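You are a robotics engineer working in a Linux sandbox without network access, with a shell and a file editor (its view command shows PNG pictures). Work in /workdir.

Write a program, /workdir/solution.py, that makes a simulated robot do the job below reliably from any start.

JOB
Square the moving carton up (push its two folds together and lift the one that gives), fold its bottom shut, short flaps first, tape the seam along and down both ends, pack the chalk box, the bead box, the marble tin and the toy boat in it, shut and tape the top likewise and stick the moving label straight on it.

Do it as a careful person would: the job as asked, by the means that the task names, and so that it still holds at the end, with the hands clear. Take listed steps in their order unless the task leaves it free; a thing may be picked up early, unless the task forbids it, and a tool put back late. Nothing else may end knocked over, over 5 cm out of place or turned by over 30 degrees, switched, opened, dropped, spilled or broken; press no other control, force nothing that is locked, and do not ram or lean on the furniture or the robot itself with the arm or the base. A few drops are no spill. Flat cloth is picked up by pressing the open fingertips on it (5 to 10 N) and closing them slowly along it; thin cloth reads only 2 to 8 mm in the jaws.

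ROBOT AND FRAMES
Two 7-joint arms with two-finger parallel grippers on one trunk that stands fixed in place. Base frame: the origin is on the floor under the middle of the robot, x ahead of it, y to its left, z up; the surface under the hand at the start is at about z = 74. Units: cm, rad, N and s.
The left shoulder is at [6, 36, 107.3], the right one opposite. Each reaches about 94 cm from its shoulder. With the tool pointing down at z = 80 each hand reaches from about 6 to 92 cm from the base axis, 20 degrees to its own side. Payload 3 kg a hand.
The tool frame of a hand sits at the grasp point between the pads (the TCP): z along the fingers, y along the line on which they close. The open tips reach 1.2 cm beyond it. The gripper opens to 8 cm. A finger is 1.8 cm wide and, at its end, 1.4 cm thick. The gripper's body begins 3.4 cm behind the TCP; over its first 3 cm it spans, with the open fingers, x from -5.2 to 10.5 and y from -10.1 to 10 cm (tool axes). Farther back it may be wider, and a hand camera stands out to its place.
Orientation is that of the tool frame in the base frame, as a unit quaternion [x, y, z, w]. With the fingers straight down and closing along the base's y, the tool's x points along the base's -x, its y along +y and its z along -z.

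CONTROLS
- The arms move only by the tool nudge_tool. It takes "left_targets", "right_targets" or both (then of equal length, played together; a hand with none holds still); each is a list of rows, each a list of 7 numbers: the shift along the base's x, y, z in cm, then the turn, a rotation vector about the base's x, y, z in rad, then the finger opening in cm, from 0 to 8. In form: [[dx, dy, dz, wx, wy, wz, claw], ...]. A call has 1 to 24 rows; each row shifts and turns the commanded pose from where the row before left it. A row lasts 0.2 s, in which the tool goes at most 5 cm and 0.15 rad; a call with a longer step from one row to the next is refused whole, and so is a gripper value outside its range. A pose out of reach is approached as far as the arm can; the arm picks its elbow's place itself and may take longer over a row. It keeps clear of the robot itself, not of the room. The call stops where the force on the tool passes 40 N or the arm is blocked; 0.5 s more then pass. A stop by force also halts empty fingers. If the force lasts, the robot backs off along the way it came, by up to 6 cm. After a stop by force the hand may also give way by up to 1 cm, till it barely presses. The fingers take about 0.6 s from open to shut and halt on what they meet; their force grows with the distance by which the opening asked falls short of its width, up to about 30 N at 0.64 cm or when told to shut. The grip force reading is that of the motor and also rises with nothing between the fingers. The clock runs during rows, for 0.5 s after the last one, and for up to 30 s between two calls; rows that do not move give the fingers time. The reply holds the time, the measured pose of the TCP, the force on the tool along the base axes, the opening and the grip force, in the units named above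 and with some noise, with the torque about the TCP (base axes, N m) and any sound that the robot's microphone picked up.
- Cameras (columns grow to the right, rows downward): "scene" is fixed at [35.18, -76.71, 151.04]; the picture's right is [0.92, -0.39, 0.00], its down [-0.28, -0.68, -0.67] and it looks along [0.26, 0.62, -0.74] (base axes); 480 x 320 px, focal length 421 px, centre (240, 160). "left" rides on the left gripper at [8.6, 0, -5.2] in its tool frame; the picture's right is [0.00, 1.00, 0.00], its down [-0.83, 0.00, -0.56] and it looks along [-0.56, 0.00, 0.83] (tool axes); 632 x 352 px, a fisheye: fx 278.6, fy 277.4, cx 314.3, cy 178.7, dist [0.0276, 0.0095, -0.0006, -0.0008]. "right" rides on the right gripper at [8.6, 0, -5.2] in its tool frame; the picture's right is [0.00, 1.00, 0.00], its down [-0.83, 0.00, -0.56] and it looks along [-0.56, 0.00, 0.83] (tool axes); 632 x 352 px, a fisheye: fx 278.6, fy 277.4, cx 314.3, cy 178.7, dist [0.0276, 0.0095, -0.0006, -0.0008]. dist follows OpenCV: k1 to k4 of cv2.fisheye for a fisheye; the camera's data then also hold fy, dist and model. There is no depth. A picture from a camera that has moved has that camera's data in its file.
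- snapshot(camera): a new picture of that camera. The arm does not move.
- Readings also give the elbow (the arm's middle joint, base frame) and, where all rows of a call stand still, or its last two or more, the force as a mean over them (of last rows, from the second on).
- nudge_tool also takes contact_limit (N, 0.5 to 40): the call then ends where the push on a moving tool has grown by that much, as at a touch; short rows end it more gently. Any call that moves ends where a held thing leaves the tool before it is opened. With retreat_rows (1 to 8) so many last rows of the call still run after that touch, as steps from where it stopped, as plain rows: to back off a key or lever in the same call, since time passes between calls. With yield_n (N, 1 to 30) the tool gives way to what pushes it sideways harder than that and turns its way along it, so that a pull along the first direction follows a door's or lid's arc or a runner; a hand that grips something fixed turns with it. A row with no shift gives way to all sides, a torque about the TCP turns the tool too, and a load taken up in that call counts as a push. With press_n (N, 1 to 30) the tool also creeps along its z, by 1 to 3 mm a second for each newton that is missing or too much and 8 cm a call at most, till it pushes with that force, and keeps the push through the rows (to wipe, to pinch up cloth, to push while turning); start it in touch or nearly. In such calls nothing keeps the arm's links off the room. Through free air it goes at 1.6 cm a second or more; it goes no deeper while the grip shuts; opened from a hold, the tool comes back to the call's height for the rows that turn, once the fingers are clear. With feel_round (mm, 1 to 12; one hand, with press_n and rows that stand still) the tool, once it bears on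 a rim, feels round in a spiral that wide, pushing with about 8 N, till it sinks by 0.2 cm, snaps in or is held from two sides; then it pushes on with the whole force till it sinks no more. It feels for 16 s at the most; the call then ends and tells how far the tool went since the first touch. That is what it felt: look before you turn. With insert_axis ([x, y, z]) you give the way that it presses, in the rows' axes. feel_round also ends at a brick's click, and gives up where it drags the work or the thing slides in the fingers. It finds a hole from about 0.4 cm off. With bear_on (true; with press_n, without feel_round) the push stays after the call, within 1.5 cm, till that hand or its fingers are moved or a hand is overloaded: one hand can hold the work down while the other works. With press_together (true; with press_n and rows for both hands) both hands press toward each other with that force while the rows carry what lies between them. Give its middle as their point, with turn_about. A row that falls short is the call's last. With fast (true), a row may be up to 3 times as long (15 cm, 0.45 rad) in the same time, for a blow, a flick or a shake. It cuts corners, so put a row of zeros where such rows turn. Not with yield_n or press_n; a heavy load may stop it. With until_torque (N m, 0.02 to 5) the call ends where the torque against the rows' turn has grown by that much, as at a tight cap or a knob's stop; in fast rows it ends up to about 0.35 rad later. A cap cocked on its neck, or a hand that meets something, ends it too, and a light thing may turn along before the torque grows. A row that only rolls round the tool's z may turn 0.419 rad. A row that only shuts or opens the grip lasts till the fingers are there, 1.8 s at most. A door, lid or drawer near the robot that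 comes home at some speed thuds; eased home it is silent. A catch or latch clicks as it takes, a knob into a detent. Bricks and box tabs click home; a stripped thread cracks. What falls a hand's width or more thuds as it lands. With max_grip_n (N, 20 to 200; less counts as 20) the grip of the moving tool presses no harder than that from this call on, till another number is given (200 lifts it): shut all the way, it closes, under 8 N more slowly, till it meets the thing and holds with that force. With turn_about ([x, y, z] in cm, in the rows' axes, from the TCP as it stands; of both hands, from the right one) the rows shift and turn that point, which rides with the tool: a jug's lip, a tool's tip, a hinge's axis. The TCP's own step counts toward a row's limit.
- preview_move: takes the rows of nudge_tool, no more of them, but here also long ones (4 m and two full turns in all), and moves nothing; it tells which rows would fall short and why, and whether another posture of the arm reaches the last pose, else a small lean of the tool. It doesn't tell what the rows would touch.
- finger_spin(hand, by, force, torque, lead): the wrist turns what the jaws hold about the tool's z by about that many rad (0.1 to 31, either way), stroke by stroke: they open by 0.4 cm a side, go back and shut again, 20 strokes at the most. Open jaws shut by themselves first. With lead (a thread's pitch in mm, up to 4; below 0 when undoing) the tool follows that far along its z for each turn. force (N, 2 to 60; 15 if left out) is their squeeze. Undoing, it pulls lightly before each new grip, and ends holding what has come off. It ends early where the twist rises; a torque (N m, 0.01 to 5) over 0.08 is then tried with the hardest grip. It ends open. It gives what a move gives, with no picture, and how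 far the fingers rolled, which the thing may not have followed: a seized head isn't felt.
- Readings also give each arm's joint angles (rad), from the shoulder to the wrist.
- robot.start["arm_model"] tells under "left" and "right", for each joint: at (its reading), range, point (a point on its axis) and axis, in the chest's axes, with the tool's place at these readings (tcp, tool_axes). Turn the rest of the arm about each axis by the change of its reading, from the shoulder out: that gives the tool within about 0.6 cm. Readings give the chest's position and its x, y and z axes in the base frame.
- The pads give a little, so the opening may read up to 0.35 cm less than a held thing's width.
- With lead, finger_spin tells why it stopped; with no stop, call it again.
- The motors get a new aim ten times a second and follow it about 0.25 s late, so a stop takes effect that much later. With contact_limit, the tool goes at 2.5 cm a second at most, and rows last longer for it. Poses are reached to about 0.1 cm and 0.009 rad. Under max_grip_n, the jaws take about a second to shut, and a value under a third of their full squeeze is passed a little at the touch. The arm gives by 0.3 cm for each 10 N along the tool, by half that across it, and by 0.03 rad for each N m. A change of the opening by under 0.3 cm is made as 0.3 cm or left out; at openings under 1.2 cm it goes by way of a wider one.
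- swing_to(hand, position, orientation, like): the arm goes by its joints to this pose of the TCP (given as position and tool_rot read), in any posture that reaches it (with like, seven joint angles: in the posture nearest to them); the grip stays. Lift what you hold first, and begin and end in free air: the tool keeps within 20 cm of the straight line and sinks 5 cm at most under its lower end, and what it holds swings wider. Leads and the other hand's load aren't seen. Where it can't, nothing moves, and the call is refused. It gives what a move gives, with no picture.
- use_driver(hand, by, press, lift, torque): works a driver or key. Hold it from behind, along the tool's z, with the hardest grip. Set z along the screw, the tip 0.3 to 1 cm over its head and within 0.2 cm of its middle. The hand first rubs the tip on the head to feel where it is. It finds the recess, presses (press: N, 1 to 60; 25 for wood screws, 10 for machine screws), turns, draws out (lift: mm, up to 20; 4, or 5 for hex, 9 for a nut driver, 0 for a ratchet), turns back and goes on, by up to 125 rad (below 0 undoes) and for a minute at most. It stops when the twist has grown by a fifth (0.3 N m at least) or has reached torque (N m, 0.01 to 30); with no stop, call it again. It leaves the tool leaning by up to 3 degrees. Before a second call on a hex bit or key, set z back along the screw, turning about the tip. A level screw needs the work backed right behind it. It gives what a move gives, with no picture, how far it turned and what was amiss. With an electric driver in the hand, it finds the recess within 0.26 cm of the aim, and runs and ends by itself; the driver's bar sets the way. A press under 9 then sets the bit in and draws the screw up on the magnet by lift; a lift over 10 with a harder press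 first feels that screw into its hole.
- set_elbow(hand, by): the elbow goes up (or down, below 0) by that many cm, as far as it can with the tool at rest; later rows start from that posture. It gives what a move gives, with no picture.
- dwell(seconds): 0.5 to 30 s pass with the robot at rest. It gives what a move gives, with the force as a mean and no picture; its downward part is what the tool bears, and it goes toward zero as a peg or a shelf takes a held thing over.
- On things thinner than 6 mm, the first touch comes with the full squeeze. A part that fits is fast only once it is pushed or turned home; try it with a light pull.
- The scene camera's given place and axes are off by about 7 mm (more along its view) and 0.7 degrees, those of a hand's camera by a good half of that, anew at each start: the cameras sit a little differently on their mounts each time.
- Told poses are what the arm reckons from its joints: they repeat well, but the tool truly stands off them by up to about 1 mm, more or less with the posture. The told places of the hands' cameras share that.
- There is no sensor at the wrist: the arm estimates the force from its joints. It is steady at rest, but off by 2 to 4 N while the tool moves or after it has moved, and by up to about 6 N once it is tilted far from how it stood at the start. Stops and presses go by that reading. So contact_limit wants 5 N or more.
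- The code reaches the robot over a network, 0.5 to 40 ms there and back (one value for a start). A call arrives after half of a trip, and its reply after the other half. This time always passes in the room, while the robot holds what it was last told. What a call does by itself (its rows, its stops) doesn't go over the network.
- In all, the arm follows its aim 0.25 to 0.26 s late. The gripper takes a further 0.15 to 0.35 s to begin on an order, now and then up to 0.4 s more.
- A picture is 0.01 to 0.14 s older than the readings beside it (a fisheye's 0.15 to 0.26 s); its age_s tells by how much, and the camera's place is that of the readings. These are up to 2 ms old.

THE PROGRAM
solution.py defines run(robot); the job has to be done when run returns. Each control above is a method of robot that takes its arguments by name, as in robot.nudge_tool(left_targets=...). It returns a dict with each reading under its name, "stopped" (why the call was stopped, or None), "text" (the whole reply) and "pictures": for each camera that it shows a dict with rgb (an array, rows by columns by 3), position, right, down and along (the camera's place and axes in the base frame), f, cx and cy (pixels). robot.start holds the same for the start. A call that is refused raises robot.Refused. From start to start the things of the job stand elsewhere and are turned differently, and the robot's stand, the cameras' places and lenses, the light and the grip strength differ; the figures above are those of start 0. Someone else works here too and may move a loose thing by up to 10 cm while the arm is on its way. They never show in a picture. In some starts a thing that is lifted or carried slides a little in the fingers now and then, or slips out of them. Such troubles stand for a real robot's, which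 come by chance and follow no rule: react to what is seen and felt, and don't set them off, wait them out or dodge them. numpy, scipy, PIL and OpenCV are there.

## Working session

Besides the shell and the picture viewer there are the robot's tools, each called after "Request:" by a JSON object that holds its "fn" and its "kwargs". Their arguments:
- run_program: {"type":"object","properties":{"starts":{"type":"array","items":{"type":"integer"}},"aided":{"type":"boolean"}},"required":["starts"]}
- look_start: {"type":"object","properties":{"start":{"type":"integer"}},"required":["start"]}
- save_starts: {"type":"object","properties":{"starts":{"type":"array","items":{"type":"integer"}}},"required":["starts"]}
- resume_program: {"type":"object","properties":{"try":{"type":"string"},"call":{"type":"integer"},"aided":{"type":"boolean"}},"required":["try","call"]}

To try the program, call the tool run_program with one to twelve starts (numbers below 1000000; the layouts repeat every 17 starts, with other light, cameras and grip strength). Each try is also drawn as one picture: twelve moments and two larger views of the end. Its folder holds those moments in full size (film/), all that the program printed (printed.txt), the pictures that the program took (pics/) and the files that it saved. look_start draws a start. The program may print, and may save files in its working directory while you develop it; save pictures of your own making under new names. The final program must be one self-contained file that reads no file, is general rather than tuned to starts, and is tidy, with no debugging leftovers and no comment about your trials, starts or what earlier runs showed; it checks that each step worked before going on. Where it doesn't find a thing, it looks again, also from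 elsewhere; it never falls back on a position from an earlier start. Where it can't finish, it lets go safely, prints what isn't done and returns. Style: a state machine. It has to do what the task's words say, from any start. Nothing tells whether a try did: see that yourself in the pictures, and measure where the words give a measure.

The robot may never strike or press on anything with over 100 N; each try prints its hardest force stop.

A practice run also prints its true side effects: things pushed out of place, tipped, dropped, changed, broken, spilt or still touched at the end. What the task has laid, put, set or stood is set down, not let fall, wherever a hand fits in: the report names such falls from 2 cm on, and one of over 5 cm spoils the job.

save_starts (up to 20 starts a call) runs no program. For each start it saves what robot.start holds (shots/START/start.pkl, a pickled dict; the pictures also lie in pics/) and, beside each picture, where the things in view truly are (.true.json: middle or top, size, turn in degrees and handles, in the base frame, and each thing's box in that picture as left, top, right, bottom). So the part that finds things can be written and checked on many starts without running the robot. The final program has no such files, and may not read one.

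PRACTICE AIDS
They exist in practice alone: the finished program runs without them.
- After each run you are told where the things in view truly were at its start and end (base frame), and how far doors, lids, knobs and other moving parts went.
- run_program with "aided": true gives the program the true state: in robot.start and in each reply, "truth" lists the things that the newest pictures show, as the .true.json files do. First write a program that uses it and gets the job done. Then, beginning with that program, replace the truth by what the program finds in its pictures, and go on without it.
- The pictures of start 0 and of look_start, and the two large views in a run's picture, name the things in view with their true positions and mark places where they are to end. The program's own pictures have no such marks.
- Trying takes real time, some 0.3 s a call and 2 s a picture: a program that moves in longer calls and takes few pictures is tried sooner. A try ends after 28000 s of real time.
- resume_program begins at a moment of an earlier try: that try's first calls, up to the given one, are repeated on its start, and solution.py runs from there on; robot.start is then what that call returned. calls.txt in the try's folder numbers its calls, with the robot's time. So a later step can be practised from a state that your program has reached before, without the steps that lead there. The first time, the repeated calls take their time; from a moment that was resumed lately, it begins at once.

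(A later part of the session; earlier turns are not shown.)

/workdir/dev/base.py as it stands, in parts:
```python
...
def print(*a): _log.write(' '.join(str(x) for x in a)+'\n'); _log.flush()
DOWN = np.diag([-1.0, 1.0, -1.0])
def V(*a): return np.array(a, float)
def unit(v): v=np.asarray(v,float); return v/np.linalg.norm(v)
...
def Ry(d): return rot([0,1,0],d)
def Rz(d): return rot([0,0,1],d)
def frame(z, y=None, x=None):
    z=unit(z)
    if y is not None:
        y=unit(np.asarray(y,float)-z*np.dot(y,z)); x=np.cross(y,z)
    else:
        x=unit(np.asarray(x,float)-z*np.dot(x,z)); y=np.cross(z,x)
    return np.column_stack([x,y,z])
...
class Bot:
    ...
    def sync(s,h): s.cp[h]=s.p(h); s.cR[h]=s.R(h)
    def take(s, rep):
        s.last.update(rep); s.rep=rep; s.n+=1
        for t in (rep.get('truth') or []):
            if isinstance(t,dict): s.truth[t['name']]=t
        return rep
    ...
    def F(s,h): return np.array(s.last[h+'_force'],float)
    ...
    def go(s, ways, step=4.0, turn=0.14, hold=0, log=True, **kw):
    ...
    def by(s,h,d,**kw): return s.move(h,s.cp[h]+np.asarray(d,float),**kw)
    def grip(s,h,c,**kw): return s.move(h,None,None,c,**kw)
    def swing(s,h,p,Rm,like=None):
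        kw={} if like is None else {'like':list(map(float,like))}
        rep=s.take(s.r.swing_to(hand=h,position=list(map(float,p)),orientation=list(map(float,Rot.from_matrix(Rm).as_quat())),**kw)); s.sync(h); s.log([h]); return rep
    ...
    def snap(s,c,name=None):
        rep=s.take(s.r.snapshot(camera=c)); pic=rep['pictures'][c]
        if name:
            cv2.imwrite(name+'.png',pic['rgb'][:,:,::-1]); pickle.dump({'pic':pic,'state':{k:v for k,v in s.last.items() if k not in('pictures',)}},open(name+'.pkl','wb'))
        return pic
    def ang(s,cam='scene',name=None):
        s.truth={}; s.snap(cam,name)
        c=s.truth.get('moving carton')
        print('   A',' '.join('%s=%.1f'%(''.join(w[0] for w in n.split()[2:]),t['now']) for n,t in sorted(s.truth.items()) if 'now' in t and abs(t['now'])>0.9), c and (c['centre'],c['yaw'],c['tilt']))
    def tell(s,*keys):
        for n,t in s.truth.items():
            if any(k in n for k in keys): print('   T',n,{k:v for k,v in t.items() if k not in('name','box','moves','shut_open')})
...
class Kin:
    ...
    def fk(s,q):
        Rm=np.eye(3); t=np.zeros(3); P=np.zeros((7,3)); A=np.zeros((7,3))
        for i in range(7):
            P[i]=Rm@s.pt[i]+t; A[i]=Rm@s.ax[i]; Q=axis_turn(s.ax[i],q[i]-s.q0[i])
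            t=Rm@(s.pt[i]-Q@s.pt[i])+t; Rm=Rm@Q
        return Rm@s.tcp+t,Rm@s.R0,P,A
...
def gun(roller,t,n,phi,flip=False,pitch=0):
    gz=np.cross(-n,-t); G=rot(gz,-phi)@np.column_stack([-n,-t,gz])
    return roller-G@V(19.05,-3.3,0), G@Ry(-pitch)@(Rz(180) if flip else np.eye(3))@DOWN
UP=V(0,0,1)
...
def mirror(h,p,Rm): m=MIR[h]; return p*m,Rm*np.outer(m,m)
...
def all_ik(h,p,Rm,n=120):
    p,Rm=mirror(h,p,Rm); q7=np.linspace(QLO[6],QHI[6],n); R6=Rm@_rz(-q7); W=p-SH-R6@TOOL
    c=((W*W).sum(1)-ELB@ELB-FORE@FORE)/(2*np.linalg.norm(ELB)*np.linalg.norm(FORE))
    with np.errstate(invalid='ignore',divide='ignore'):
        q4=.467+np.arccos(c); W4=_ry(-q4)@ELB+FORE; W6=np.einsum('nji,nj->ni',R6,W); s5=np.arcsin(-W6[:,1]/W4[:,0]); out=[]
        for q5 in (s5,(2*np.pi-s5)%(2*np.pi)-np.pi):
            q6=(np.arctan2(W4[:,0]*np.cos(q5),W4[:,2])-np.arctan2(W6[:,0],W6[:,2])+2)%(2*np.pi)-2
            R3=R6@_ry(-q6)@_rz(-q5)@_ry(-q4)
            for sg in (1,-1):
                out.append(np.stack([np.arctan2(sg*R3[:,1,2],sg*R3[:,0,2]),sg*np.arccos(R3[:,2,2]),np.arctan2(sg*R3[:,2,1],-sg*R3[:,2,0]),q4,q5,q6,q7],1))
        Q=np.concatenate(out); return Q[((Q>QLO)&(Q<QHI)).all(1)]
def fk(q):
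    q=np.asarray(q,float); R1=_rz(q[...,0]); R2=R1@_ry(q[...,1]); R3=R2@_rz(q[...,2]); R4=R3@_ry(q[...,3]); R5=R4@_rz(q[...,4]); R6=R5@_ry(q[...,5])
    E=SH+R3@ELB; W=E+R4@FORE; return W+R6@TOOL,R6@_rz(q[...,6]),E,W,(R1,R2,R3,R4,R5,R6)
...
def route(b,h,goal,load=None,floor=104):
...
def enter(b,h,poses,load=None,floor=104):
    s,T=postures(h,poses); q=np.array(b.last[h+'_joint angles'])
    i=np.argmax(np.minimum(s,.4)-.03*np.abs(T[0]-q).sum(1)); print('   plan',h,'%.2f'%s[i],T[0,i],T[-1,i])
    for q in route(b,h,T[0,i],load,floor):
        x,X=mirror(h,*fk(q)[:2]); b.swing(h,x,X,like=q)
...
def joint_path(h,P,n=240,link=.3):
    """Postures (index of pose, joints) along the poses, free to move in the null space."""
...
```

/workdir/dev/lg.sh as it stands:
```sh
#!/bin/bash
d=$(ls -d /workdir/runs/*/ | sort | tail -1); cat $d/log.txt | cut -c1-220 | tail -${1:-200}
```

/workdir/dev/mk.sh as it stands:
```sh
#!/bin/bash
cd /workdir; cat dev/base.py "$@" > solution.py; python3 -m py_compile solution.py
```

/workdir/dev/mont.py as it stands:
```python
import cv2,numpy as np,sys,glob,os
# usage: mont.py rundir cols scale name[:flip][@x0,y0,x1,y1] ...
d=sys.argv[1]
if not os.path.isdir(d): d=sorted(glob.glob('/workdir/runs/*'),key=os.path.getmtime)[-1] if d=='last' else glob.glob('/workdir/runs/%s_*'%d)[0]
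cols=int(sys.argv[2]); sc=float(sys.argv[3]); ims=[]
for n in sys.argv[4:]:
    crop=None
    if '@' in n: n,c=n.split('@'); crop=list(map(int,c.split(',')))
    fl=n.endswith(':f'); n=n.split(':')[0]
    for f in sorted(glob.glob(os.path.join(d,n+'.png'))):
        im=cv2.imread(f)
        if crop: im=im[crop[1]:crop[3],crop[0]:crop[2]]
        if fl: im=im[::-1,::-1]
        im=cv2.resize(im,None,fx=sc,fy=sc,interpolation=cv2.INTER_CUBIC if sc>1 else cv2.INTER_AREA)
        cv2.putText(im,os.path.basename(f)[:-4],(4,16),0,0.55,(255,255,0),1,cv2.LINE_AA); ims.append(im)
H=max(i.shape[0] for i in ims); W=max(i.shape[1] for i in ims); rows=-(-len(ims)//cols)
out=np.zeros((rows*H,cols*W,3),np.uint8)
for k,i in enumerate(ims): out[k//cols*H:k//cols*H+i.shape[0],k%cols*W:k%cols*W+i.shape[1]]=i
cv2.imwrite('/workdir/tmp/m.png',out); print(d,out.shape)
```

```bash
cd /workdir; dev/lg.sh; python3 dev/mont.py last 2 1 g00 g0 g2 s0
```

```text
#1 L[63.6 9.9 111.4] e[-0.0 -0.0 -0.0] F[0.8 2.0 0.9] o0.0 q[2.5 -0.6 -1.8 1.6 -0.6 1.4 -1.6] R[42.2 -11.6 111.5] e[-0.0 0.0 0.0] F[1.2 1.2 1.1] o0.0 q[1.7 -0.7 -0.9 2.3 -0.5 1.3 0.3]
   plan right 0.40 [ 1.21 -1.22 -1.12  2.46 -1.2   1.31 -2.49] [ 1.41 -1.32 -1.93  2.49 -1.96  0.94 -2.25]
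   route right bad 0.0 9 [ 1.44 -0.94 -1.03  2.43 -0.83  1.32 -1.18]
#2 R[45.9 -19.8 110.0] e[0.0 0.0 0.0] F[0.0 1.0 1.2] o0.0 q[1.5 -0.8 -1.0 2.4 -0.6 1.3 -0.5]
#3 R[47.9 -27.9 108.3] e[0.0 0.0 0.0] F[0.7 2.2 1.1] o0.0 q[1.4 -0.9 -1.0 2.4 -0.8 1.3 -1.2]
#4 R[50.5 -36.0 108.3] e[0.0 0.0 0.0] F[0.3 0.7 1.8] o0.0 q[1.3 -1.1 -1.1 2.4 -1.0 1.3 -1.8]
#5 R[51.5 -44.1 108.0] e[0.0 0.0 0.0] F[-0.6 3.3 1.5] o0.0 q[1.2 -1.2 -1.1 2.5 -1.2 1.3 -2.5]
#6 R[49.1 -44.1 85.6] e[0.0 -0.0 0.0] F[-0.4 1.9 0.3] o6.0 q[1.2 -1.2 -1.7 2.6 -1.8 1.0 -2.3]
#8 R[51.6 -44.1 78.0] e[0.0 -0.0 -0.0] F[0.8 1.3 0.5] o6.0 q[1.4 -1.3 -1.9 2.5 -2.0 0.9 -2.2]
#9 R[51.6 -44.1 78.0] e[0.1 -0.0 -0.0] F[0.5 0.8 1.2] o2.2 q[1.4 -1.3 -1.9 2.5 -2.0 0.9 -2.2]
   T red tape gun {'centre': [56.6, -42.4, 78.0], 'size': [30.7, 12.5, 5.8], 'yaw': -1.0, 'tilt': 0, 'foot_top_z': [75.1, 80.9], 'handles': [[47.2, -44.0, 78.0]]}
#11 R[51.5 -44.0 98.0] e[-0.0 0.0 -0.0] F[0.2 1.8 -4.8] o2.2 q[1.2 -1.2 -1.4 2.6 -1.4 1.1 -2.4]
   T red tape gun {'centre': [56.5, -42.3, 97.2], 'size': [30.7, 12.5, 5.8], 'yaw': -1.0, 'tilt': 9, 'foot_top_z': [92.0, 102.4], 'handles': [[47.2, -43.9, 98.6]]}
#13 R[51.6 -44.1 110.0] e[0.0 0.0 0.0] F[-0.5 1.6 -2.5] o2.2 q[1.2 -1.2 -1.1 2.4 -1.1 1.3 -2.5]
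   T red tape gun {'centre': [56.6, -42.4, 109.2], 'size': [30.7, 12.5, 5.8], 'yaw': -1.0, 'tilt': 9, 'foot_top_z': [103.9, 114.4], 'handles': [[47.3, -44.0, 110.6]]}
/workdir/runs/036_start5 (704, 1264, 3)
```

View /workdir/tmp/m.png

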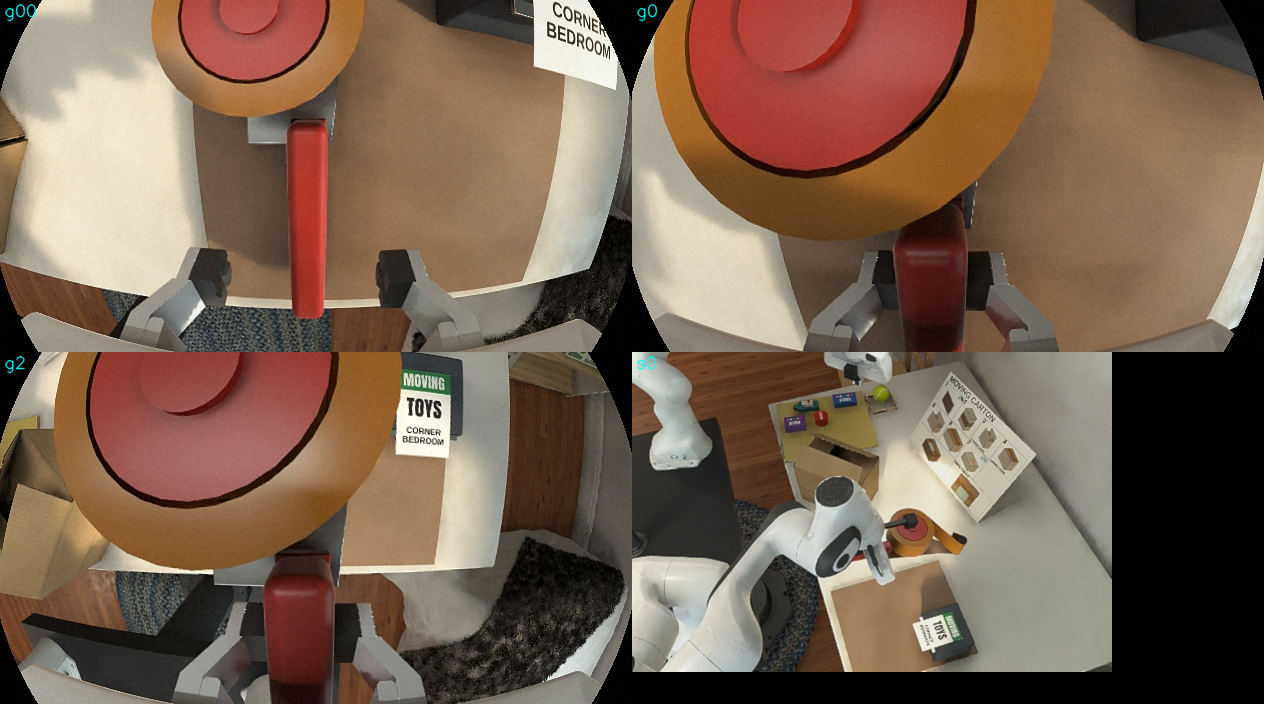

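```bash
cd /workdir; cat > dev/g.py <<'E'
A=unit([-1,1,0]); B=unit([1,1,0]); O=V(52.35,-1.4,92.05)
W=lambda a,bb,z:O+a*A+bb*B+z*UP
g=lambda a,z,ps:gun(O+a*A+z*UP,A,UP,-ps,pitch=27,flip=True)
def track(p1=-65,p2=85,d=5.5):
    w=[(-16,-d,p1,180),(-12.65,-d,p1,180),(-12.65,-d*.66,p1,180),(-12.65,-d*.33,p1,180)]
    w+=[(-11.35+1.3*np.cos(np.radians(t)),1.3*np.sin(np.radians(t)),np.interp(t,[90,180],[-5,p1]),t) for t in np.linspace(180,90,12)]
    w+=[(a,1.3,10+a*15/11.35,90) for a in np.linspace(-11.35,11.35,13)[1:]]
    w+=[(11.35+1.3*np.cos(np.radians(t)),1.3*np.sin(np.radians(t)),np.interp(t,[0,90],[p2,25]),t) for t in np.linspace(90,0,12)[1:]]
    w+=[(12.65,-d*k/3,p2,0) for k in (1,2,3)]
    return w
def extra(b): return [l for l in b.rep['text'].split('\n') if not l.startswith(('t:','left_','right_','chest','left joints','right joints','stops so far'))] or ''
def swingq(b,h,p,Rm,q):
    b.take(b.r.swing_to(hand=h,position=list(map(float,p)),orientation=list(map(float,Rot.from_matrix(Rm).as_quat())),like=list(map(float,q)))); b.sync(h)
GUNPTS=np.array([[19,-3.3,0],[8,8,0],[-10,0,0]])@Ry(-27)@Rz(180)@DOWN
E
cat > dev/e1.py <<'E'
def run(robot):
    b=Bot(robot); b.claw={L:0,R:0}; b.showq=True
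    w=track(); J=joint_path(R,[g(*x[:3]) for x in w])
    lean=lambda d:frame(-UP*np.cos(np.radians(d))-A*np.sin(np.radians(d)),x=A)
    RH=lean(25); tip=lambda a,z:(O+a*A+z*UP-RH@V(.9,0,1.2),RH,7)
    enter(b,L,[tip(8,14),tip(8,0),tip(8,4)])
    b.go({L:[tip(8,12),tip(8,6)]}); b.go({L:[tip(8,1)]},step=1,hold=2)
    b.go({L:[tip(8,-.7)]},step=.3,hold=3)
    b.by(R,V(0,0,8))
    q0=J[0][1]; p,Rm=g(*w[0][:3]); Q=all_ik(R,p+12*UP,Rm); q1=Q[np.argmin(np.linalg.norm(Q-q0,axis=1))]
    for q in route(b,R,q1,GUNPTS)+[q0]:
        x,X=fk(q)[:2]; b.swing(R,x,X,like=q)
    b.ang('scene','s0'); b.snap(R,'r0'); b.tell('gun')
    F0=b.F(R); deep=0
    for i,q in J[1:22]:
        a,z,ps,t=w[i]; n=A*np.cos(np.radians(t))+UP*np.sin(np.radians(t))
        for k in range(6 if i==1 else 2):
            p,Rm=g(a,z,ps); t0=b.last['t']; swingq(b,R,p-deep*n,Rm,q); F=b.F(R)-F0; f=F@n
            print(i,'a%.1f z%.1f ps%.0f deep %.2f f %.1f'%(a,z,ps,deep,f),'FAB',V(F@A,F@B,F[2]),'tq %.2f'%(V(*b.last['right_wrist_torque'])@B),'dt %.1f'%(b.last['t']-t0),extra(b))
            deep+=np.clip((9-f)*.03,-.3,.25)
            if f>6: break
    b.ang('scene','s1'); b.snap(R,'r1'); b.tell('gun'); b.snap(L,'l1')
E
dev/mk.sh dev/g.py dev/e1.py
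```

```text
(no output)
```

Request:
{"fn": "resume_program", "kwargs": {"try": "036_start5", "call": 198, "aided": true}}

```text
start 5: the program crashed; ended at 401 s after 11 calls; force stops 0; side effects: carton back bottom is still touched; carton front bottom is still touched; tape gun is still touched; picture: runs/037_start5/film.png
truly, at the start (base frame, cm): moving carton middle [53.4, -5.2, 74.2], turned -92.0 degrees; chalk box middle [66.5, 39.9, 76.4], turned 172.0 degrees; moving carton inside top [48.9, -5.1, 81.8], turned -92.0 degrees; bead box middle [44.7, 33.2, 76.8], turned 172.0 degrees; marble tin middle [54.9, 32.6, 76.8], turned 85.0 degrees; toy boat middle [51.0, 41.6, 77.0], turned 171.0 degrees; moving label middle [63.4, -58.9, 82.6], turned -91.0 degrees; moving carton back top flap middle [61.8, -20.5, 75.1], turned to 0.0 degrees (shut 90.0, open 0.0); moving carton back wall middle [52.9, -20.2, 75.1], turned to 178.0 degrees (shut 90.0, open 0.0); red tape gun middle [56.6, -42.5, 78.0], turned -1.0 degrees; moving carton back bottom flap middle [44.0, -20.0, 75.1], turned to 0.0 degrees (shut 90.0, open 0.0); moving carton front top flap middle [62.2, -5.5, 74.2], turned to 0.0 degrees (shut 90.0, open 0.0); small yellow play board middle [56.1, 31.1, 74.5], turned 85.0 degrees; moving carton left top flap middle [62.0, -2.0, 74.8], turned to 0.0 degrees (shut 90.0, open 0.0); moving carton left wall middle [53.5, -1.7, 74.8], turned to 2.0 degrees (shut 90.0, open 0.0); small brown play board middle [56.6, -51.0, 74.5], turned -91.0 degrees
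truly, at the end (base frame, cm): moving carton middle [46.9, -6.9, 86.6], turned -45.0 degrees; chalk box middle [66.5, 39.9, 76.4], turned 172.0 degrees; moving carton inside top [52.3, -1.4, 91.1], turned -45.0 degrees; bead box middle [44.7, 33.2, 76.8], turned 172.0 degrees; marble tin middle [54.9, 32.6, 76.8], turned 85.0 degrees; toy boat middle [51.0, 41.6, 77.0], turned 171.0 degrees; moving label middle [63.4, -58.9, 82.6], turned -91.0 degrees; red tape gun middle [38.1, 14.2, 166.0], turned -14.0 degrees; moving carton back bottom flap middle [55.1, 1.3, 91.7], turned to 90.3 degrees (shut 90.0, open 0.0); moving carton front bottom flap middle [49.6, -4.2, 91.7], turned to 90.3 degrees (shut 90.0, open 0.0); moving carton back wall middle [57.8, 4.0, 86.6], turned to 90.1 degrees (shut 90.0, open 0.0); moving carton right bottom flap middle [57.5, -6.6, 91.3], turned to 90.0 degrees (shut 90.0, open 0.0); moving carton back top flap middle [57.7, 3.9, 77.8], turned to 1.5 degrees (shut 90.0, open 0.0); moving carton front top flap middle [47.0, -6.8, 77.8], turned to 1.3 degrees (shut 90.0, open 0.0); moving carton right wall middle [60.3, -9.3, 86.6], turned to 89.9 degrees (shut 90.0, open 0.0); moving carton right top flap middle [60.2, -9.3, 78.2], turned to -0.0 degrees (shut 90.0, open 0.0)
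truly, parts that move: moving carton back top flap turns from 90 (shut) to 0 (open) degrees: 0 at the start, 0 to 1.8 on the way, 1.5 at the end; moving carton back wall turns from 90 (shut) to 0 (open) degrees: 178 at the start, 90.1 to 178 on the way, 90.1 at the end; moving carton back bottom flap turns from 90 (shut) to 0 (open) degrees: 0 at the start, 0 to 90.3 on the way, 90.3 at the end; moving carton front top flap turns from 90 (shut) to 0 (open) degrees: 0 at the start, 0 to 1.3 on the way, 1.3 at the end; moving carton left top flap turns from 90 (shut) to 0 (open) degrees: 0 at the start, 0 to 0 on the way, 0 at the end; moving carton left wall turns from 90 (shut) to 0 (open) degrees: 2 at the start, 2 to 2 on the way, 2 at the end; moving carton front bottom flap turns from 90 (shut) to 0 (open) degrees: 43.8 at the start, 43.8 to 90.3 on the way, 90.3 at the end; moving carton left bottom flap turns from 90 (shut) to 0 (open) degrees: 86.5 at the start, 86.5 to 90 on the way, 90 at the end
Traceback (most recent call last):
  File "solution.py", line 287, in run
    x,X=fk(q)[:2]; b.swing(R,x,X,like=q)
                   ~~~~~~~^^^^^^^^^^^^^^
  File "solution.py", line 72, in swing
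    rep=s.take(s.r.swing_to(hand=h,position=list(map(float,p)),orientation=list(map(float,Rot.from_matrix(Rm).as_quat())),**kw)); s.sync(h); s.log([h]); return rep
               ~~~~~~~~~~~~^^^^^^^^^^^^^^^^^^^^^^^^^^^^^^^^^^^^^^^^^^^^^^^^^^^^^^^^^^^^^^^^^^^^^^^^^^^^^^^^^^^^^^^^^^^^^^^^^^^^
Refused: it found no way there; nothing moved
```

```bash
cd /workdir; dev/lg.sh; python3 dev/mont.py last 2 1 s0 s1 r1 l1
```

```text
   plan left 0.46 [ 1.82 -0.6  -1.14  2.44 -0.83  0.66  0.44] [ 2.05 -0.33 -1.49  2.53 -0.8   0.29  0.44]
   route left bad 0.0 2 [ 2.18 -0.59 -1.49  2.03 -0.7   1.03 -0.57]
#1 L[61.1 8.8 110.0] e[0.0 0.0 0.0] F[2.6 2.1 1.2] o0.0 q[2.4 -0.6 -1.7 1.8 -0.6 1.2 -1.1]
#2 L[57.7 7.5 109.2] e[0.0 0.0 0.0] F[0.9 1.8 3.5] o0.0 q[2.2 -0.6 -1.5 2.0 -0.7 1.0 -0.6]
#3 L[52.8 5.6 108.6] e[0.0 0.0 0.0] F[3.7 2.4 1.3] o0.0 q[2.0 -0.5 -1.3 2.2 -0.7 0.8 -0.1]
#4 L[46.9 4.0 107.5] e[0.0 0.0 0.0] F[1.8 2.3 2.7] o0.0 q[1.8 -0.5 -1.1 2.4 -0.8 0.6 0.4]
#5 L[47.0 4.2 99.6] e[0.0 0.1 0.0] F[0.8 2.4 3.2] o7.0 q[1.9 -0.4 -1.4 2.5 -0.8 0.4 0.4]
#6 L[47.0 4.0 94.7] e[0.1 -0.0 0.2] F[1.4 2.5 11.5] o7.0 q[2.3 -0.2 -1.7 2.5 -0.7 0.2 0.4]
#7 L[47.0 4.0 93.3] e[0.1 -0.1 0.5] F[1.2 2.3 19.1] o6.8 q[2.5 -0.2 -1.9 2.5 -0.8 0.1 0.4]
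#8 R[51.5 -44.1 118.0] e[-0.1 -0.0 0.1] F[0.8 2.0 -3.9] o2.2 q[1.2 -1.2 -0.9 2.3 -1.0 1.5 -2.6]
   route right bad 0.6 279 [-0.07  0.15  1.29  1.32 -0.03 -0.48 -0.99]
#9 R[46.2 -20.6 155.2] e[0.0 0.0 0.0] F[-0.3 1.7 -3.5] o2.2 q[0.8 -0.7 -0.2 2.0 -0.7 0.8 -2.0]
#10 R[34.3 14.8 162.5] e[0.0 0.0 0.0] F[2.0 0.8 -2.6] o2.2 q[0.4 -0.3 0.5 1.6 -0.4 0.2 -1.5]Traceback (most recent call last):
  File "/workdir/dev/mont.py", line 16, in <module>
    H=max(i.shape[0] for i in ims); W=max(i.shape[1] for i in ims); rows=-(-len(ims)//cols)
ValueError: max() iterable argument is empty
```

View /workdir/tmp/m.png

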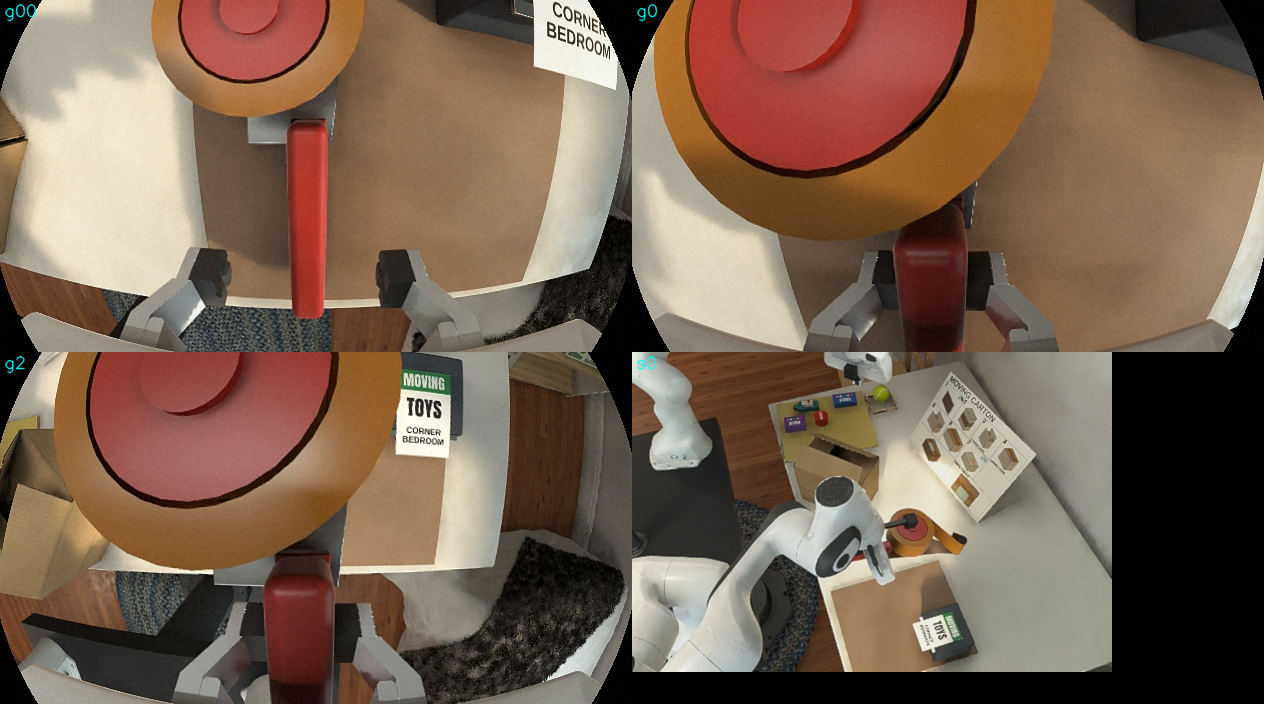

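```bash
cd /workdir; python3 - <<'E'
s=open('dev/base.py').read()
s=s.replace("for sg in (1,-1):","for sg in (1,):")
open('dev/base.py','w').write(s)
E
cat > dev/e1.py <<'E'
def tobranch(b,h):
    q=np.array(b.last[h+'_joint angles']); 
    if q[1]>0: return
    x,X=fk(q)[:2]; az=np.arctan2(x[1]+36,x[0]-6)*.5
    a=V(q[0],0,az-q[0],2.0,0,1.1,q[6]); c=V(-1.2,0,az+1.2,2.0,0,1.1,q[6]); d=V(-1.0,.6,1.3,2.1,-.6,1.1,q[6])
    for u,v in ((q,a),(a,c),(c,d)):
        n=int(np.ceil(np.abs(v-u).max()/.9))
        for k in range(1,n+1):
            qq=u+(v-u)*k/n; b.swing(h,*mirror(h,*fk(qq)[:2]),like=qq)
def run(robot):
    b=Bot(robot); b.claw={L:0,R:0}; b.showq=True
    b.go({h:[(b.cp[h]+8*UP+s*10*B,frame(-UP,x=s*B))] for h,s in ((L,1),(R,-1))})
    tobranch(b,R); tobranch(b,L)
    G=Rz(-1); gp=V(56.6,-42.5,78)+G@V(-5,-1.67,0); Rg=G@Ry(-26)@Rz(180)@DOWN
    way=[(gp+30*UP,Rg,6),(gp-8*Rg[:,2],Rg,6),(gp,Rg,6)]
    enter(b,R,way); b.go({R:way[:2]},hold=2); b.go({R:way[2:]},step=1.5,hold=2); b.grip(R,0,hold=4); b.snap(R,'g0'); b.tell('gun')
    b.by(R,V(0,0,25),step=3,hold=3); b.snap(R,'g1'); b.tell('gun')
    w=track(); J=joint_path(R,[g(*x[:3]) for x in w])
    lean=lambda d:frame(-UP*np.cos(np.radians(d))-A*np.sin(np.radians(d)),x=A)
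    RH=lean(25); tip=lambda a,z:(O+a*A+z*UP-RH@V(.9,0,1.2),RH,7)
    enter(b,L,[tip(8,14),tip(8,0),tip(8,4)])
    b.go({L:[tip(8,12),tip(8,6)]}); b.go({L:[tip(8,1)]},step=1,hold=2)
    b.go({L:[tip(8,-.7)]},step=.3,hold=3)
    q0=J[0][1]; p,Rm=g(*w[0][:3]); Q=all_ik(R,p+12*UP,Rm); q1=Q[np.argmin(np.linalg.norm(Q-q0,axis=1))]
    for q in route(b,R,q1,GUNPTS,floor=96)+[q0]:
        x,X=fk(q)[:2]; b.swing(R,x,X,like=q)
    b.ang('scene','s0'); b.snap(R,'r0'); b.tell('gun')
    F0=b.F(R); deep=0
    for i,q in J[1:22]:
        a,z,ps,t=w[i]; n=A*np.cos(np.radians(t))+UP*np.sin(np.radians(t))
        for k in range(6 if i==1 else 2):
            p,Rm=g(a,z,ps); t0=b.last['t']; swingq(b,R,p-deep*n,Rm,q); F=b.F(R)-F0; f=F@n
            print('#',b.n,i,'a%.1f z%.1f ps%.0f deep %.2f f %.1f'%(a,z,ps,deep,f),'FAB',V(F@A,F@B,F[2]),'tq %.2f'%(V(*b.last['right_wrist_torque'])@B),'dt %.1f'%(b.last['t']-t0),extra(b))
            deep+=np.clip((9-f)*.03,-.3,.25)
            if f>6: break
    b.ang('scene','s1'); b.snap(R,'r1'); b.tell('gun'); b.snap(L,'l1')
E
dev/mk.sh dev/g.py dev/e1.py
```

```text
(no output)
```

Request:
{"fn": "resume_program", "kwargs": {"try": "028_start5", "call": 183, "aided": true}}

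```text
start 5: the program crashed; ended at 484 s after 80 calls; force stops 0; side effects: carton back bottom is still touched; carton front bottom is still touched; tape gun is still touched; picture: runs/038_start5/film.png
truly, at the start (base frame, cm): moving carton middle [53.4, -5.2, 74.2], turned -92.0 degrees; chalk box middle [66.5, 39.9, 76.4], turned 172.0 degrees; moving carton inside top [48.9, -5.1, 81.8], turned -92.0 degrees; bead box middle [44.7, 33.2, 76.8], turned 172.0 degrees; marble tin middle [54.9, 32.6, 76.8], turned 85.0 degrees; toy boat middle [51.0, 41.6, 77.0], turned 171.0 degrees; moving label middle [63.4, -58.9, 82.6], turned -91.0 degrees; moving carton back top flap middle [61.8, -20.5, 75.1], turned to 0.0 degrees (shut 90.0, open 0.0); moving carton back wall middle [52.9, -20.2, 75.1], turned to 178.0 degrees (shut 90.0, open 0.0); red tape gun middle [56.6, -42.5, 78.0], turned -1.0 degrees; moving carton back bottom flap middle [44.0, -20.0, 75.1], turned to 0.0 degrees (shut 90.0, open 0.0); moving carton front top flap middle [62.2, -5.5, 74.2], turned to 0.0 degrees (shut 90.0, open 0.0); small yellow play board middle [56.1, 31.1, 74.5], turned 85.0 degrees; moving carton left top flap middle [62.0, -2.0, 74.8], turned to 0.0 degrees (shut 90.0, open 0.0); moving carton left wall middle [53.5, -1.7, 74.8], turned to 2.0 degrees (shut 90.0, open 0.0); small brown play board middle [56.6, -51.0, 74.5], turned -91.0 degrees
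truly, at the end (base frame, cm): moving carton middle [46.6, -6.5, 86.6], turned -45.0 degrees; chalk box middle [66.5, 39.9, 76.4], turned 172.0 degrees; moving carton inside top [52.1, -1.1, 91.1], turned -45.0 degrees; bead box middle [44.7, 33.2, 76.8], turned 172.0 degrees; moving label middle [63.4, -58.9, 82.6], turned -91.0 degrees; moving carton left bottom flap middle [46.9, 4.2, 91.3], turned to 90.0 degrees (shut 90.0, open 0.0); moving carton front bottom flap middle [49.3, -3.8, 91.7], turned to 90.3 degrees (shut 90.0, open 0.0); moving carton back bottom flap middle [54.8, 1.6, 91.7], turned to 90.3 degrees (shut 90.0, open 0.0); red tape gun middle [58.1, -7.4, 101.8], turned -51.0 degrees; moving carton back wall middle [57.5, 4.3, 86.6], turned to 90.1 degrees (shut 90.0, open 0.0); moving carton right bottom flap middle [57.3, -6.3, 91.3], turned to 90.0 degrees (shut 90.0, open 0.0); moving carton front top flap middle [46.7, -6.4, 77.8], turned to 1.3 degrees (shut 90.0, open 0.0); moving carton back top flap middle [57.5, 4.3, 77.8], turned to 1.3 degrees (shut 90.0, open 0.0); moving carton right wall middle [60.0, -9.0, 86.6], turned to 89.9 degrees (shut 90.0, open 0.0); moving carton right top flap middle [59.9, -9.0, 78.1], turned to -0.0 degrees (shut 90.0, open 0.0); small yellow play board middle [56.1, 31.1, 74.5], turned 85.0 degrees
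truly, parts that move: moving carton back top flap turns from 90 (shut) to 0 (open) degrees: 0 at the start, 0 to 1.8 on the way, 1.3 at the end; moving carton back wall turns from 90 (shut) to 0 (open) degrees: 178 at the start, 90.1 to 178 on the way, 90.1 at the end; moving carton back bottom flap turns from 90 (shut) to 0 (open) degrees: 0 at the start, 0 to 90.3 on the way, 90.3 at the end; moving carton front top flap turns from 90 (shut) to 0 (open) degrees: 0 at the start, 0 to 1.3 on the way, 1.3 at the end; moving carton left top flap turns from 90 (shut) to 0 (open) degrees: 0 at the start, 0 to 0 on the way, 0 at the end; moving carton left wall turns from 90 (shut) to 0 (open) degrees: 2 at the start, 2 to 2 on the way, 2 at the end; moving carton front bottom flap turns from 90 (shut) to 0 (open) degrees: 43.8 at the start, 43.8 to 90.3 on the way, 90.3 at the end; moving carton left bottom flap turns from 90 (shut) to 0 (open) degrees: 86.5 at the start, 86.5 to 90 on the way, 90 at the end
Traceback (most recent call last):
  File "solution.py", line 307, in run
    p,Rm=g(a,z,ps); t0=b.last['t']; swingq(b,R,p-deep*n,Rm,q); F=b.F(R)-F0; f=F@n
                                    ~~~~~~^^^^^^^^^^^^^^^^^^^
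  File "solution.py", line 274, in swingq
    b.take(b.r.swing_to(hand=h,position=list(map(float,p)),orientation=list(map(float,Rot.from_matrix(Rm).as_quat())),like=list(map(float,q)))); b.sync(h)
           ~~~~~~~~~~~~^^^^^^^^^^^^^^^^^^^^^^^^^^^^^^^^^^^^^^^^^^^^^^^^^^^^^^^^^^^^^^^^^^^^^^^^^^^^^^^^^^^^^^^^^^^^^^^^^^^^^^^^^^^^^^^^^^^^^^^
Refused: it found no way there; nothing moved
```

```bash
cd /workdir; dev/lg.sh; python3 dev/mont.py last 2 1 s0 s1 r1 l1
```

```text
#1 L[63.6 9.9 111.4] e[-0.0 -0.0 -0.0] F[0.8 2.0 0.9] o0.0 q[2.5 -0.6 -1.8 1.6 -0.6 1.4 -1.6] R[42.2 -11.6 111.5] e[-0.0 0.0 0.0] F[1.2 1.2 1.1] o0.0 q[1.7 -0.7 -0.9 2.3 -0.5 1.3 0.3]
#2 R[59.8 -19.5 110.1] e[0.0 0.0 0.0] F[-0.2 1.4 1.3] o0.0 q[1.6 0.0 -1.3 2.0 -0.0 1.1 0.3]
#3 R[59.8 -19.5 110.1] e[0.0 0.0 0.0] F[0.5 1.3 1.3] o0.0 q[1.6 -0.0 -1.3 2.0 -0.0 1.1 0.3]
#4 R[59.8 -19.5 110.1] e[0.0 0.0 0.0] F[0.5 1.3 1.2] o0.0 q[1.6 -0.0 -1.3 2.0 -0.0 1.1 0.3]
#5 R[59.8 -19.5 110.1] e[0.0 0.0 0.0] F[0.5 1.3 1.1] o0.0 q[1.6 -0.0 -1.3 2.0 -0.0 1.1 0.3]
#6 R[59.8 -19.5 110.1] e[0.0 0.0 0.0] F[0.5 1.2 1.2] o0.0 q[1.6 -0.0 -1.3 2.0 -0.0 1.1 0.3]
#7 R[58.4 -24.6 94.9] e[0.0 0.0 0.0] F[0.6 1.6 0.6] o0.0 q[-1.0 0.6 1.3 2.1 -0.6 1.1 0.3]
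#8 L[61.0 24.1 110.1] e[0.0 0.0 0.0] F[1.1 -0.6 1.7] o0.0 q[2.4 -0.0 -2.2 2.0 -0.0 1.1 -1.6]
#9 L[61.0 24.1 110.1] e[0.0 0.0 0.0] F[1.3 -0.5 2.0] o0.0 q[2.4 -0.0 -2.2 2.0 -0.0 1.1 -1.6]
#10 L[61.0 24.1 110.1] e[0.0 0.0 0.0] F[1.0 -0.4 1.8] o0.0 q[2.4 -0.0 -2.2 2.0 -0.0 1.1 -1.6]
#11 L[61.0 24.1 110.1] e[0.0 0.0 0.0] F[1.1 -0.4 2.0] o0.0 q[2.4 -0.0 -2.2 2.0 -0.0 1.1 -1.6]
#12 L[61.0 24.1 110.1] e[0.0 0.0 0.0] F[1.2 -0.5 2.0] o0.0 q[2.4 -0.0 -2.2 2.0 -0.0 1.1 -1.6]
#13 L[61.0 24.1 110.1] e[0.0 0.0 0.0] F[1.1 -0.6 2.0] o0.0 q[2.4 -0.0 -2.2 2.0 -0.0 1.1 -1.6]
#14 L[58.3 24.6 94.9] e[0.0 0.0 0.0] F[2.1 0.5 0.8] o0.0 q[-1.0 0.6 1.3 2.1 -0.6 1.1 -1.6]
   plan right 0.34 [-2.15  1.    2.05  2.57 -1.14  0.94 -2.54] [-1.62  1.06  1.09  2.48 -2.14  0.62 -1.98]
   route right bad 0.0 21 [-1.58  0.75  1.75  2.31 -0.87  0.97 -1.17]
#15 R[58.2 -28.2 97.7] e[0.0 0.0 0.0] F[-0.1 2.3 1.8] o0.0 q[-1.3 0.7 1.5 2.2 -0.7 1.0 -0.5]
#16 R[57.7 -32.1 102.2] e[0.0 0.0 0.0] F[-0.1 2.1 1.4] o0.0 q[-1.6 0.8 1.7 2.3 -0.9 1.0 -1.2]
#17 R[55.1 -38.3 104.6] e[0.0 0.0 0.0] F[-0.2 2.1 0.2] o0.0 q[-1.9 0.9 1.9 2.4 -1.0 1.0 -1.8]
#18 R[51.5 -44.1 108.0] e[0.0 0.0 0.0] F[-0.1 2.9 0.8] o0.0 q[-2.1 1.0 2.0 2.6 -1.2 1.0 -2.5]
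#19 R[48.1 -44.0 85.1] e[0.1 -0.0 -0.1] F[1.3 2.0 0.4] o6.0 q[-1.9 0.9 1.3 2.7 -1.9 0.6 -2.1]
#20 R[51.6 -44.1 78.0] e[0.1 -0.0 -0.0] F[-0.2 0.8 1.5] o6.0 q[-1.7 1.1 1.1 2.5 -2.1 0.7 -2.0]
#21 R[51.6 -44.1 78.0] e[0.1 -0.0 -0.0] F[-0.9 0.8 1.5] o2.2 q[-1.7 1.1 1.1 2.5 -2.1 0.7 -2.0]
   T red tape gun {'centre': [56.6, -42.5, 78.0], 'size': [30.7, 12.5, 5.8], 'yaw': -1.0, 'tilt': 0, 'foot_top_z': [75.1, 80.9], 'handles': [[47.2, -44.0, 78.0]]}
#23 R[51.6 -44.1 103.0] e[0.0 -0.0 0.0] F[2.1 2.6 -2.7] o2.2 q[-2.1 1.0 1.9 2.6 -1.3 0.8 -2.5]
   T red tape gun {'centre': [56.6, -42.5, 103.0], 'size': [30.7, 12.5, 5.8], 'yaw': -1.0, 'tilt': 0, 'foot_top_z': [100.0, 106.0], 'handles': [[47.2, -44.0, 103.1]]}
   plan left 0.49 [-1.32  0.6   2.    2.44 -0.83  0.66  0.44] [-1.1   0.33  1.65  2.53 -0.8   0.29  0.44]
   route left bad 0.0 2 [-1.16  0.59  1.65  2.26 -0.71  0.89 -0.57]
#25 L[57.1 19.2 97.9] e[0.0 0.0 0.0] F[1.0 3.6 0.6] o0.0 q[-1.1 0.6 1.5 2.2 -0.6 1.0 -1.1]
#26 L[54.9 14.2 101.2] e[0.0 0.0 0.0] F[0.5 2.6 0.5] o0.0 q[-1.2 0.6 1.6 2.3 -0.7 0.9 -0.6]
#27 L[51.4 8.8 104.4] e[0.0 0.0 0.0] F[1.9 3.3 0.3] o0.0 q[-1.2 0.6 1.8 2.4 -0.8 0.8 -0.1]
#28 L[46.9 4.1 107.5] e[0.0 0.0 0.0] F[2.0 4.3 2.0] o0.0 q[-1.3 0.6 2.0 2.4 -0.8 0.7 0.5]
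#29 L[46.9 4.0 99.5] e[-0.0 -0.0 -0.0] F[1.1 2.4 2.7] o7.0 q[-1.2 0.5 1.7 2.5 -0.9 0.4 0.5]
#30 L[47.0 4.0 94.8] e[0.0 -0.1 0.3] F[3.0 0.6 8.8] o7.0 q[-0.9 0.3 1.4 2.5 -1.0 0.2 0.6]
#31 L[47.0 3.9 93.3] e[0.0 -0.1 0.5] F[2.4 1.7 19.5] o6.8 q[-0.8 0.3 1.3 2.5 -1.0 0.2 0.6]
   route right bad 0.0 78 [-1.61  1.14  1.85  2.25 -0.28  0.58 -1.43]
#32 R[57.2 -35.3 111.2] e[0.0 0.0 0.0] F[0.6 1.5 -3.2] o2.2 q[-1.9 1.1 1.9 2.4 -0.8 0.7 -1.9]
#33 R[62.6 -29.0 120.0] e[0.0 0.0 0.0] F[0.4 1.0 -3.0] o2.2 q[-1.6 1.2 1.9 2.2 -0.3 0.6 -1.4]
#34 R[76.8 -25.9 103.6] e[0.0 0.0 0.0] F[-0.9 -0.9 -1.6] o2.2 q[-1.1 1.2 1.4 1.8 0.3 0.5 -0.6]
#35 R[76.9 -25.9 91.6] e[0.0 0.0 0.0] F[1.1 0.3 -1.7] o2.2 q[-1.0 1.4 1.3 1.8 0.3 0.5 -0.7]
   A bbf=90.3 btf=1.7 bw=90.2 fbf=90.3 ftf=1.0 rbf=90.0 rw=89.8 ([46.7, -6.5, 86.6], -45.0, 90)
   T red tape gun {'centre': [74.2, -23.2, 87.9], 'size': [30.7, 12.5, 5.8], 'yaw': 136.0, 'tilt': 90, 'foot_top_z': [75.7, 100.1], 'handles': [[79.7, -28.6, 93.4]]}
# 38 1 a-12.7 z-5.5 ps-65 deep 0.00 f -1.0 FAB [ 0.99  1.27 -0.3 ] tq -0.82 dt 1.1 
# 39 1 a-12.7 z-5.5 ps-65 deep 0.25 f 0.6 FAB [-0.64  0.07 -0.5 ] tq -0.76 dt 0.8 
# 40 1 a-12.7 z-5.5 ps-65 deep 0.50 f 3.3 FAB [-3.25 -0.28 -2.  ] tq -0.81 dt 0.7 
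# 41 1 a-12.7 z-5.5 ps-65 deep 0.67 f 6.4 FAB [-6.36 -0.28 -0.8 ] tq -0.82 dt 0.7 
# 42 2 a-12.7 z-3.6 ps-65 deep 0.75 f 4.3 FAB [-4.31 -1.63 -1.7 ] tq -1.03 dt 0.8 ['heard: rip']
# 43 2 a-12.7 z-3.6 ps-65 deep 0.89 f 7.1 FAB [-7.14 -1.91 -0.4 ] tq -1.03 dt 0.8 
# 44 3 a-12.7 z-1.8 ps-65 deep 0.95 f 3.6 FAB [-3.61 -0.64 -2.4 ] tq -1.24 dt 0.7 
# 45 3 a-12.7 z-1.8 ps-65 deep 1.11 f 7.4 FAB [-7.42  1.06 -0.5 ] tq -1.22 dt 0.8 
# 46 4 a-12.7 z0.0 ps-65 deep 1.16 f 4.2 FAB [-4.17 -0.64 -1.9 ] tq -1.12 dt 0.8 ['heard: rip']
# 47 4 a-12.7 z0.0 ps-65 deep 1.30 f 7.8 FAB [-7.85 -0.07  0.2 ] tq -1.20 dt 0.7 
# 48 5 a-12.6 z0.2 ps-60 deep 1.34 f 3.6 FAB [-3.96 -0.14 -1.9 ] tq -1.05 dt 0.9 
# 49 5 a-12.6 z0.2 ps-60 deep 1.50 f 6.9 FAB [-7.07  0.71 -0.9 ] tq -1.19 dt 0.7 
# 50 6 a-12.6 z0.4 ps-54 deep 1.56 f 4.0 FAB [-4.45  0.64 -1.1 ] tq -1.07 dt 0.9 
# 51 6 a-12.6 z0.4 ps-54 deep 1.71 f 5.5 FAB [-5.66 -0.42  0.3 ] tq -1.21 dt 0.7 
# 52 7 a-12.5 z0.5 ps-49 deep 1.82 f 3.5 FAB [-4.17 -0.64 -0.8 ] tq -1.15 dt 0.9 ['heard: rip']
# 53 7 a-12.5 z0.5 ps-49 deep 1.98 f 4.7 FAB [-5.3   0.64 -0.4 ] tq -1.15 dt 0.7 
# 54 8 a-12.4 z0.7 ps-43 deep 2.11 f 1.8 FAB [-2.83  0.57 -1.  ] tq -0.91 dt 0.9 
# 55 8 a-12.4 z0.7 ps-43 deep 2.33 f 3.2 FAB [-4.24 -0.14 -0.7 ] tq -1.12 dt 0.8 
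# 56 9 a-12.3 z0.9 ps-38 deep 2.50 f 1.2 FAB [-2.69  0.57 -1.3 ] tq -0.95 dt 0.9 
# 57 9 a-12.3 z0.9 ps-38 deep 2.74 f 4.3 FAB [-4.53 -0.99  1.3 ] tq -1.19 dt 0.8 
# 58 10 a-12.2 z1.0 ps-32 deep 2.88 f 0.1 FAB [-1.48 -0.35 -1.1 ] tq -0.74 dt 1.0 
# 59 10 a-12.2 z1.0 ps-32 deep 3.13 f 2.0 FAB [-2.83  1.56  0.2 ] tq -0.99 dt 0.8 
# 60 11 a-12.1 z1.1 ps-27 deep 3.34 f -1.1 FAB [-0.21  0.49 -1.4 ] tq -0.96 dt 1.0 
# 61 11 a-12.1 z1.1 ps-27 deep 3.59 f 1.0 FAB [-2.83  0.28 -0.6 ] tq -0.90 dt 0.8 
# 62 12 a-11.9 z1.2 ps-21 deep 3.83 f -1.3 FAB [-0.78  1.34 -1.8 ] tq -0.72 dt 1.1 
# 63 12 a-11.9 z1.2 ps-21 deep 4.08 f 0.4 FAB [-2.97  1.27 -0.9 ] tq -0.84 dt 0.7 
# 64 13 a-11.7 z1.2 ps-16 deep 4.33 f -0.8 FAB [-0.28 -0.   -0.9 ] tq -0.66 dt 1.1 
# 65 13 a-11.7 z1.2 ps-16 deep 4.58 f 0.1 FAB [-2.33 -0.49 -0.6 ] tq -0.86 dt 0.7 
# 66 14 a-11.5 z1.3 ps-10 deep 4.83 f -2.6 FAB [ 0.28  0.14 -2.6 ] tq -0.55 dt 1.4 ['heard: rip']
# 67 14 a-11.5 z1.3 ps-10 deep 5.08 f -1.9 FAB [-1.13 -0.71 -2.1 ] tq -0.73 dt 0.8 
# 68 15 a-11.3 z1.3 ps-5 deep 5.33 f -2.1 FAB [-0.49 -0.21 -2.1 ] tq -0.72 dt 1.0 
# 69 15 a-11.3 z1.3 ps-5 deep 5.58 f -0.1 FAB [-2.19 -1.34 -0.1 ] tq -0.69 dt 0.8 
# 70 16 a-9.5 z1.3 ps-2 deep 5.83 f -0.9 FAB [-2.4   0.85 -0.9 ] tq -0.99 dt 0.9 
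# 71 16 a-9.5 z1.3 ps-2 deep 6.08 f 0.7 FAB [-2.83  1.13  0.7 ] tq -1.03 dt 0.7 
# 72 17 a-7.6 z1.3 ps0 deep 6.33 f -1.2 FAB [-4.1  -0.14 -1.2 ] tq -1.14 dt 0.9 
# 73 17 a-7.6 z1.3 ps0 deep 6.58 f -0.1 FAB [-4.88 -0.07 -0.1 ] tq -1.04 dt 0.7 
# 74 18 a-5.7 z1.3 ps2 deep 6.83 f 0.7 FAB [-6.01  1.91  0.7 ] tq -1.44 dt 0.9 
# 75 18 a-5.7 z1.3 ps2 deep 7.08 f 3.6 FAB [-7.64  0.85  3.6 ] tq -1.39 dt 0.7 
# 76 19 a-3.8 z1.3 ps5 deep 7.24 f -0.6 FAB [-7.21  1.13 -0.6 ] tq -1.15 dt 0.8 ['heard: snap']
# 77 19 a-3.8 z1.3 ps5 deep 7.49 f 4.3 FAB [-5.52  0.99  4.3 ] tq -1.32 dt 0.8 
# 78 20 a-1.9 z1.3 ps7 deep 7.63 f 1.7 FAB [-10.11   0.92   1.7 ] tq -1.82 dt 0.8 
# 79 20 a-1.9 z1.3 ps7 deep 7.85 f 5.8 FAB [-7.14  2.33  5.8 ] tq -1.90 dt 0.7 
/workdir/runs/038_start5 (320, 960, 3)
```

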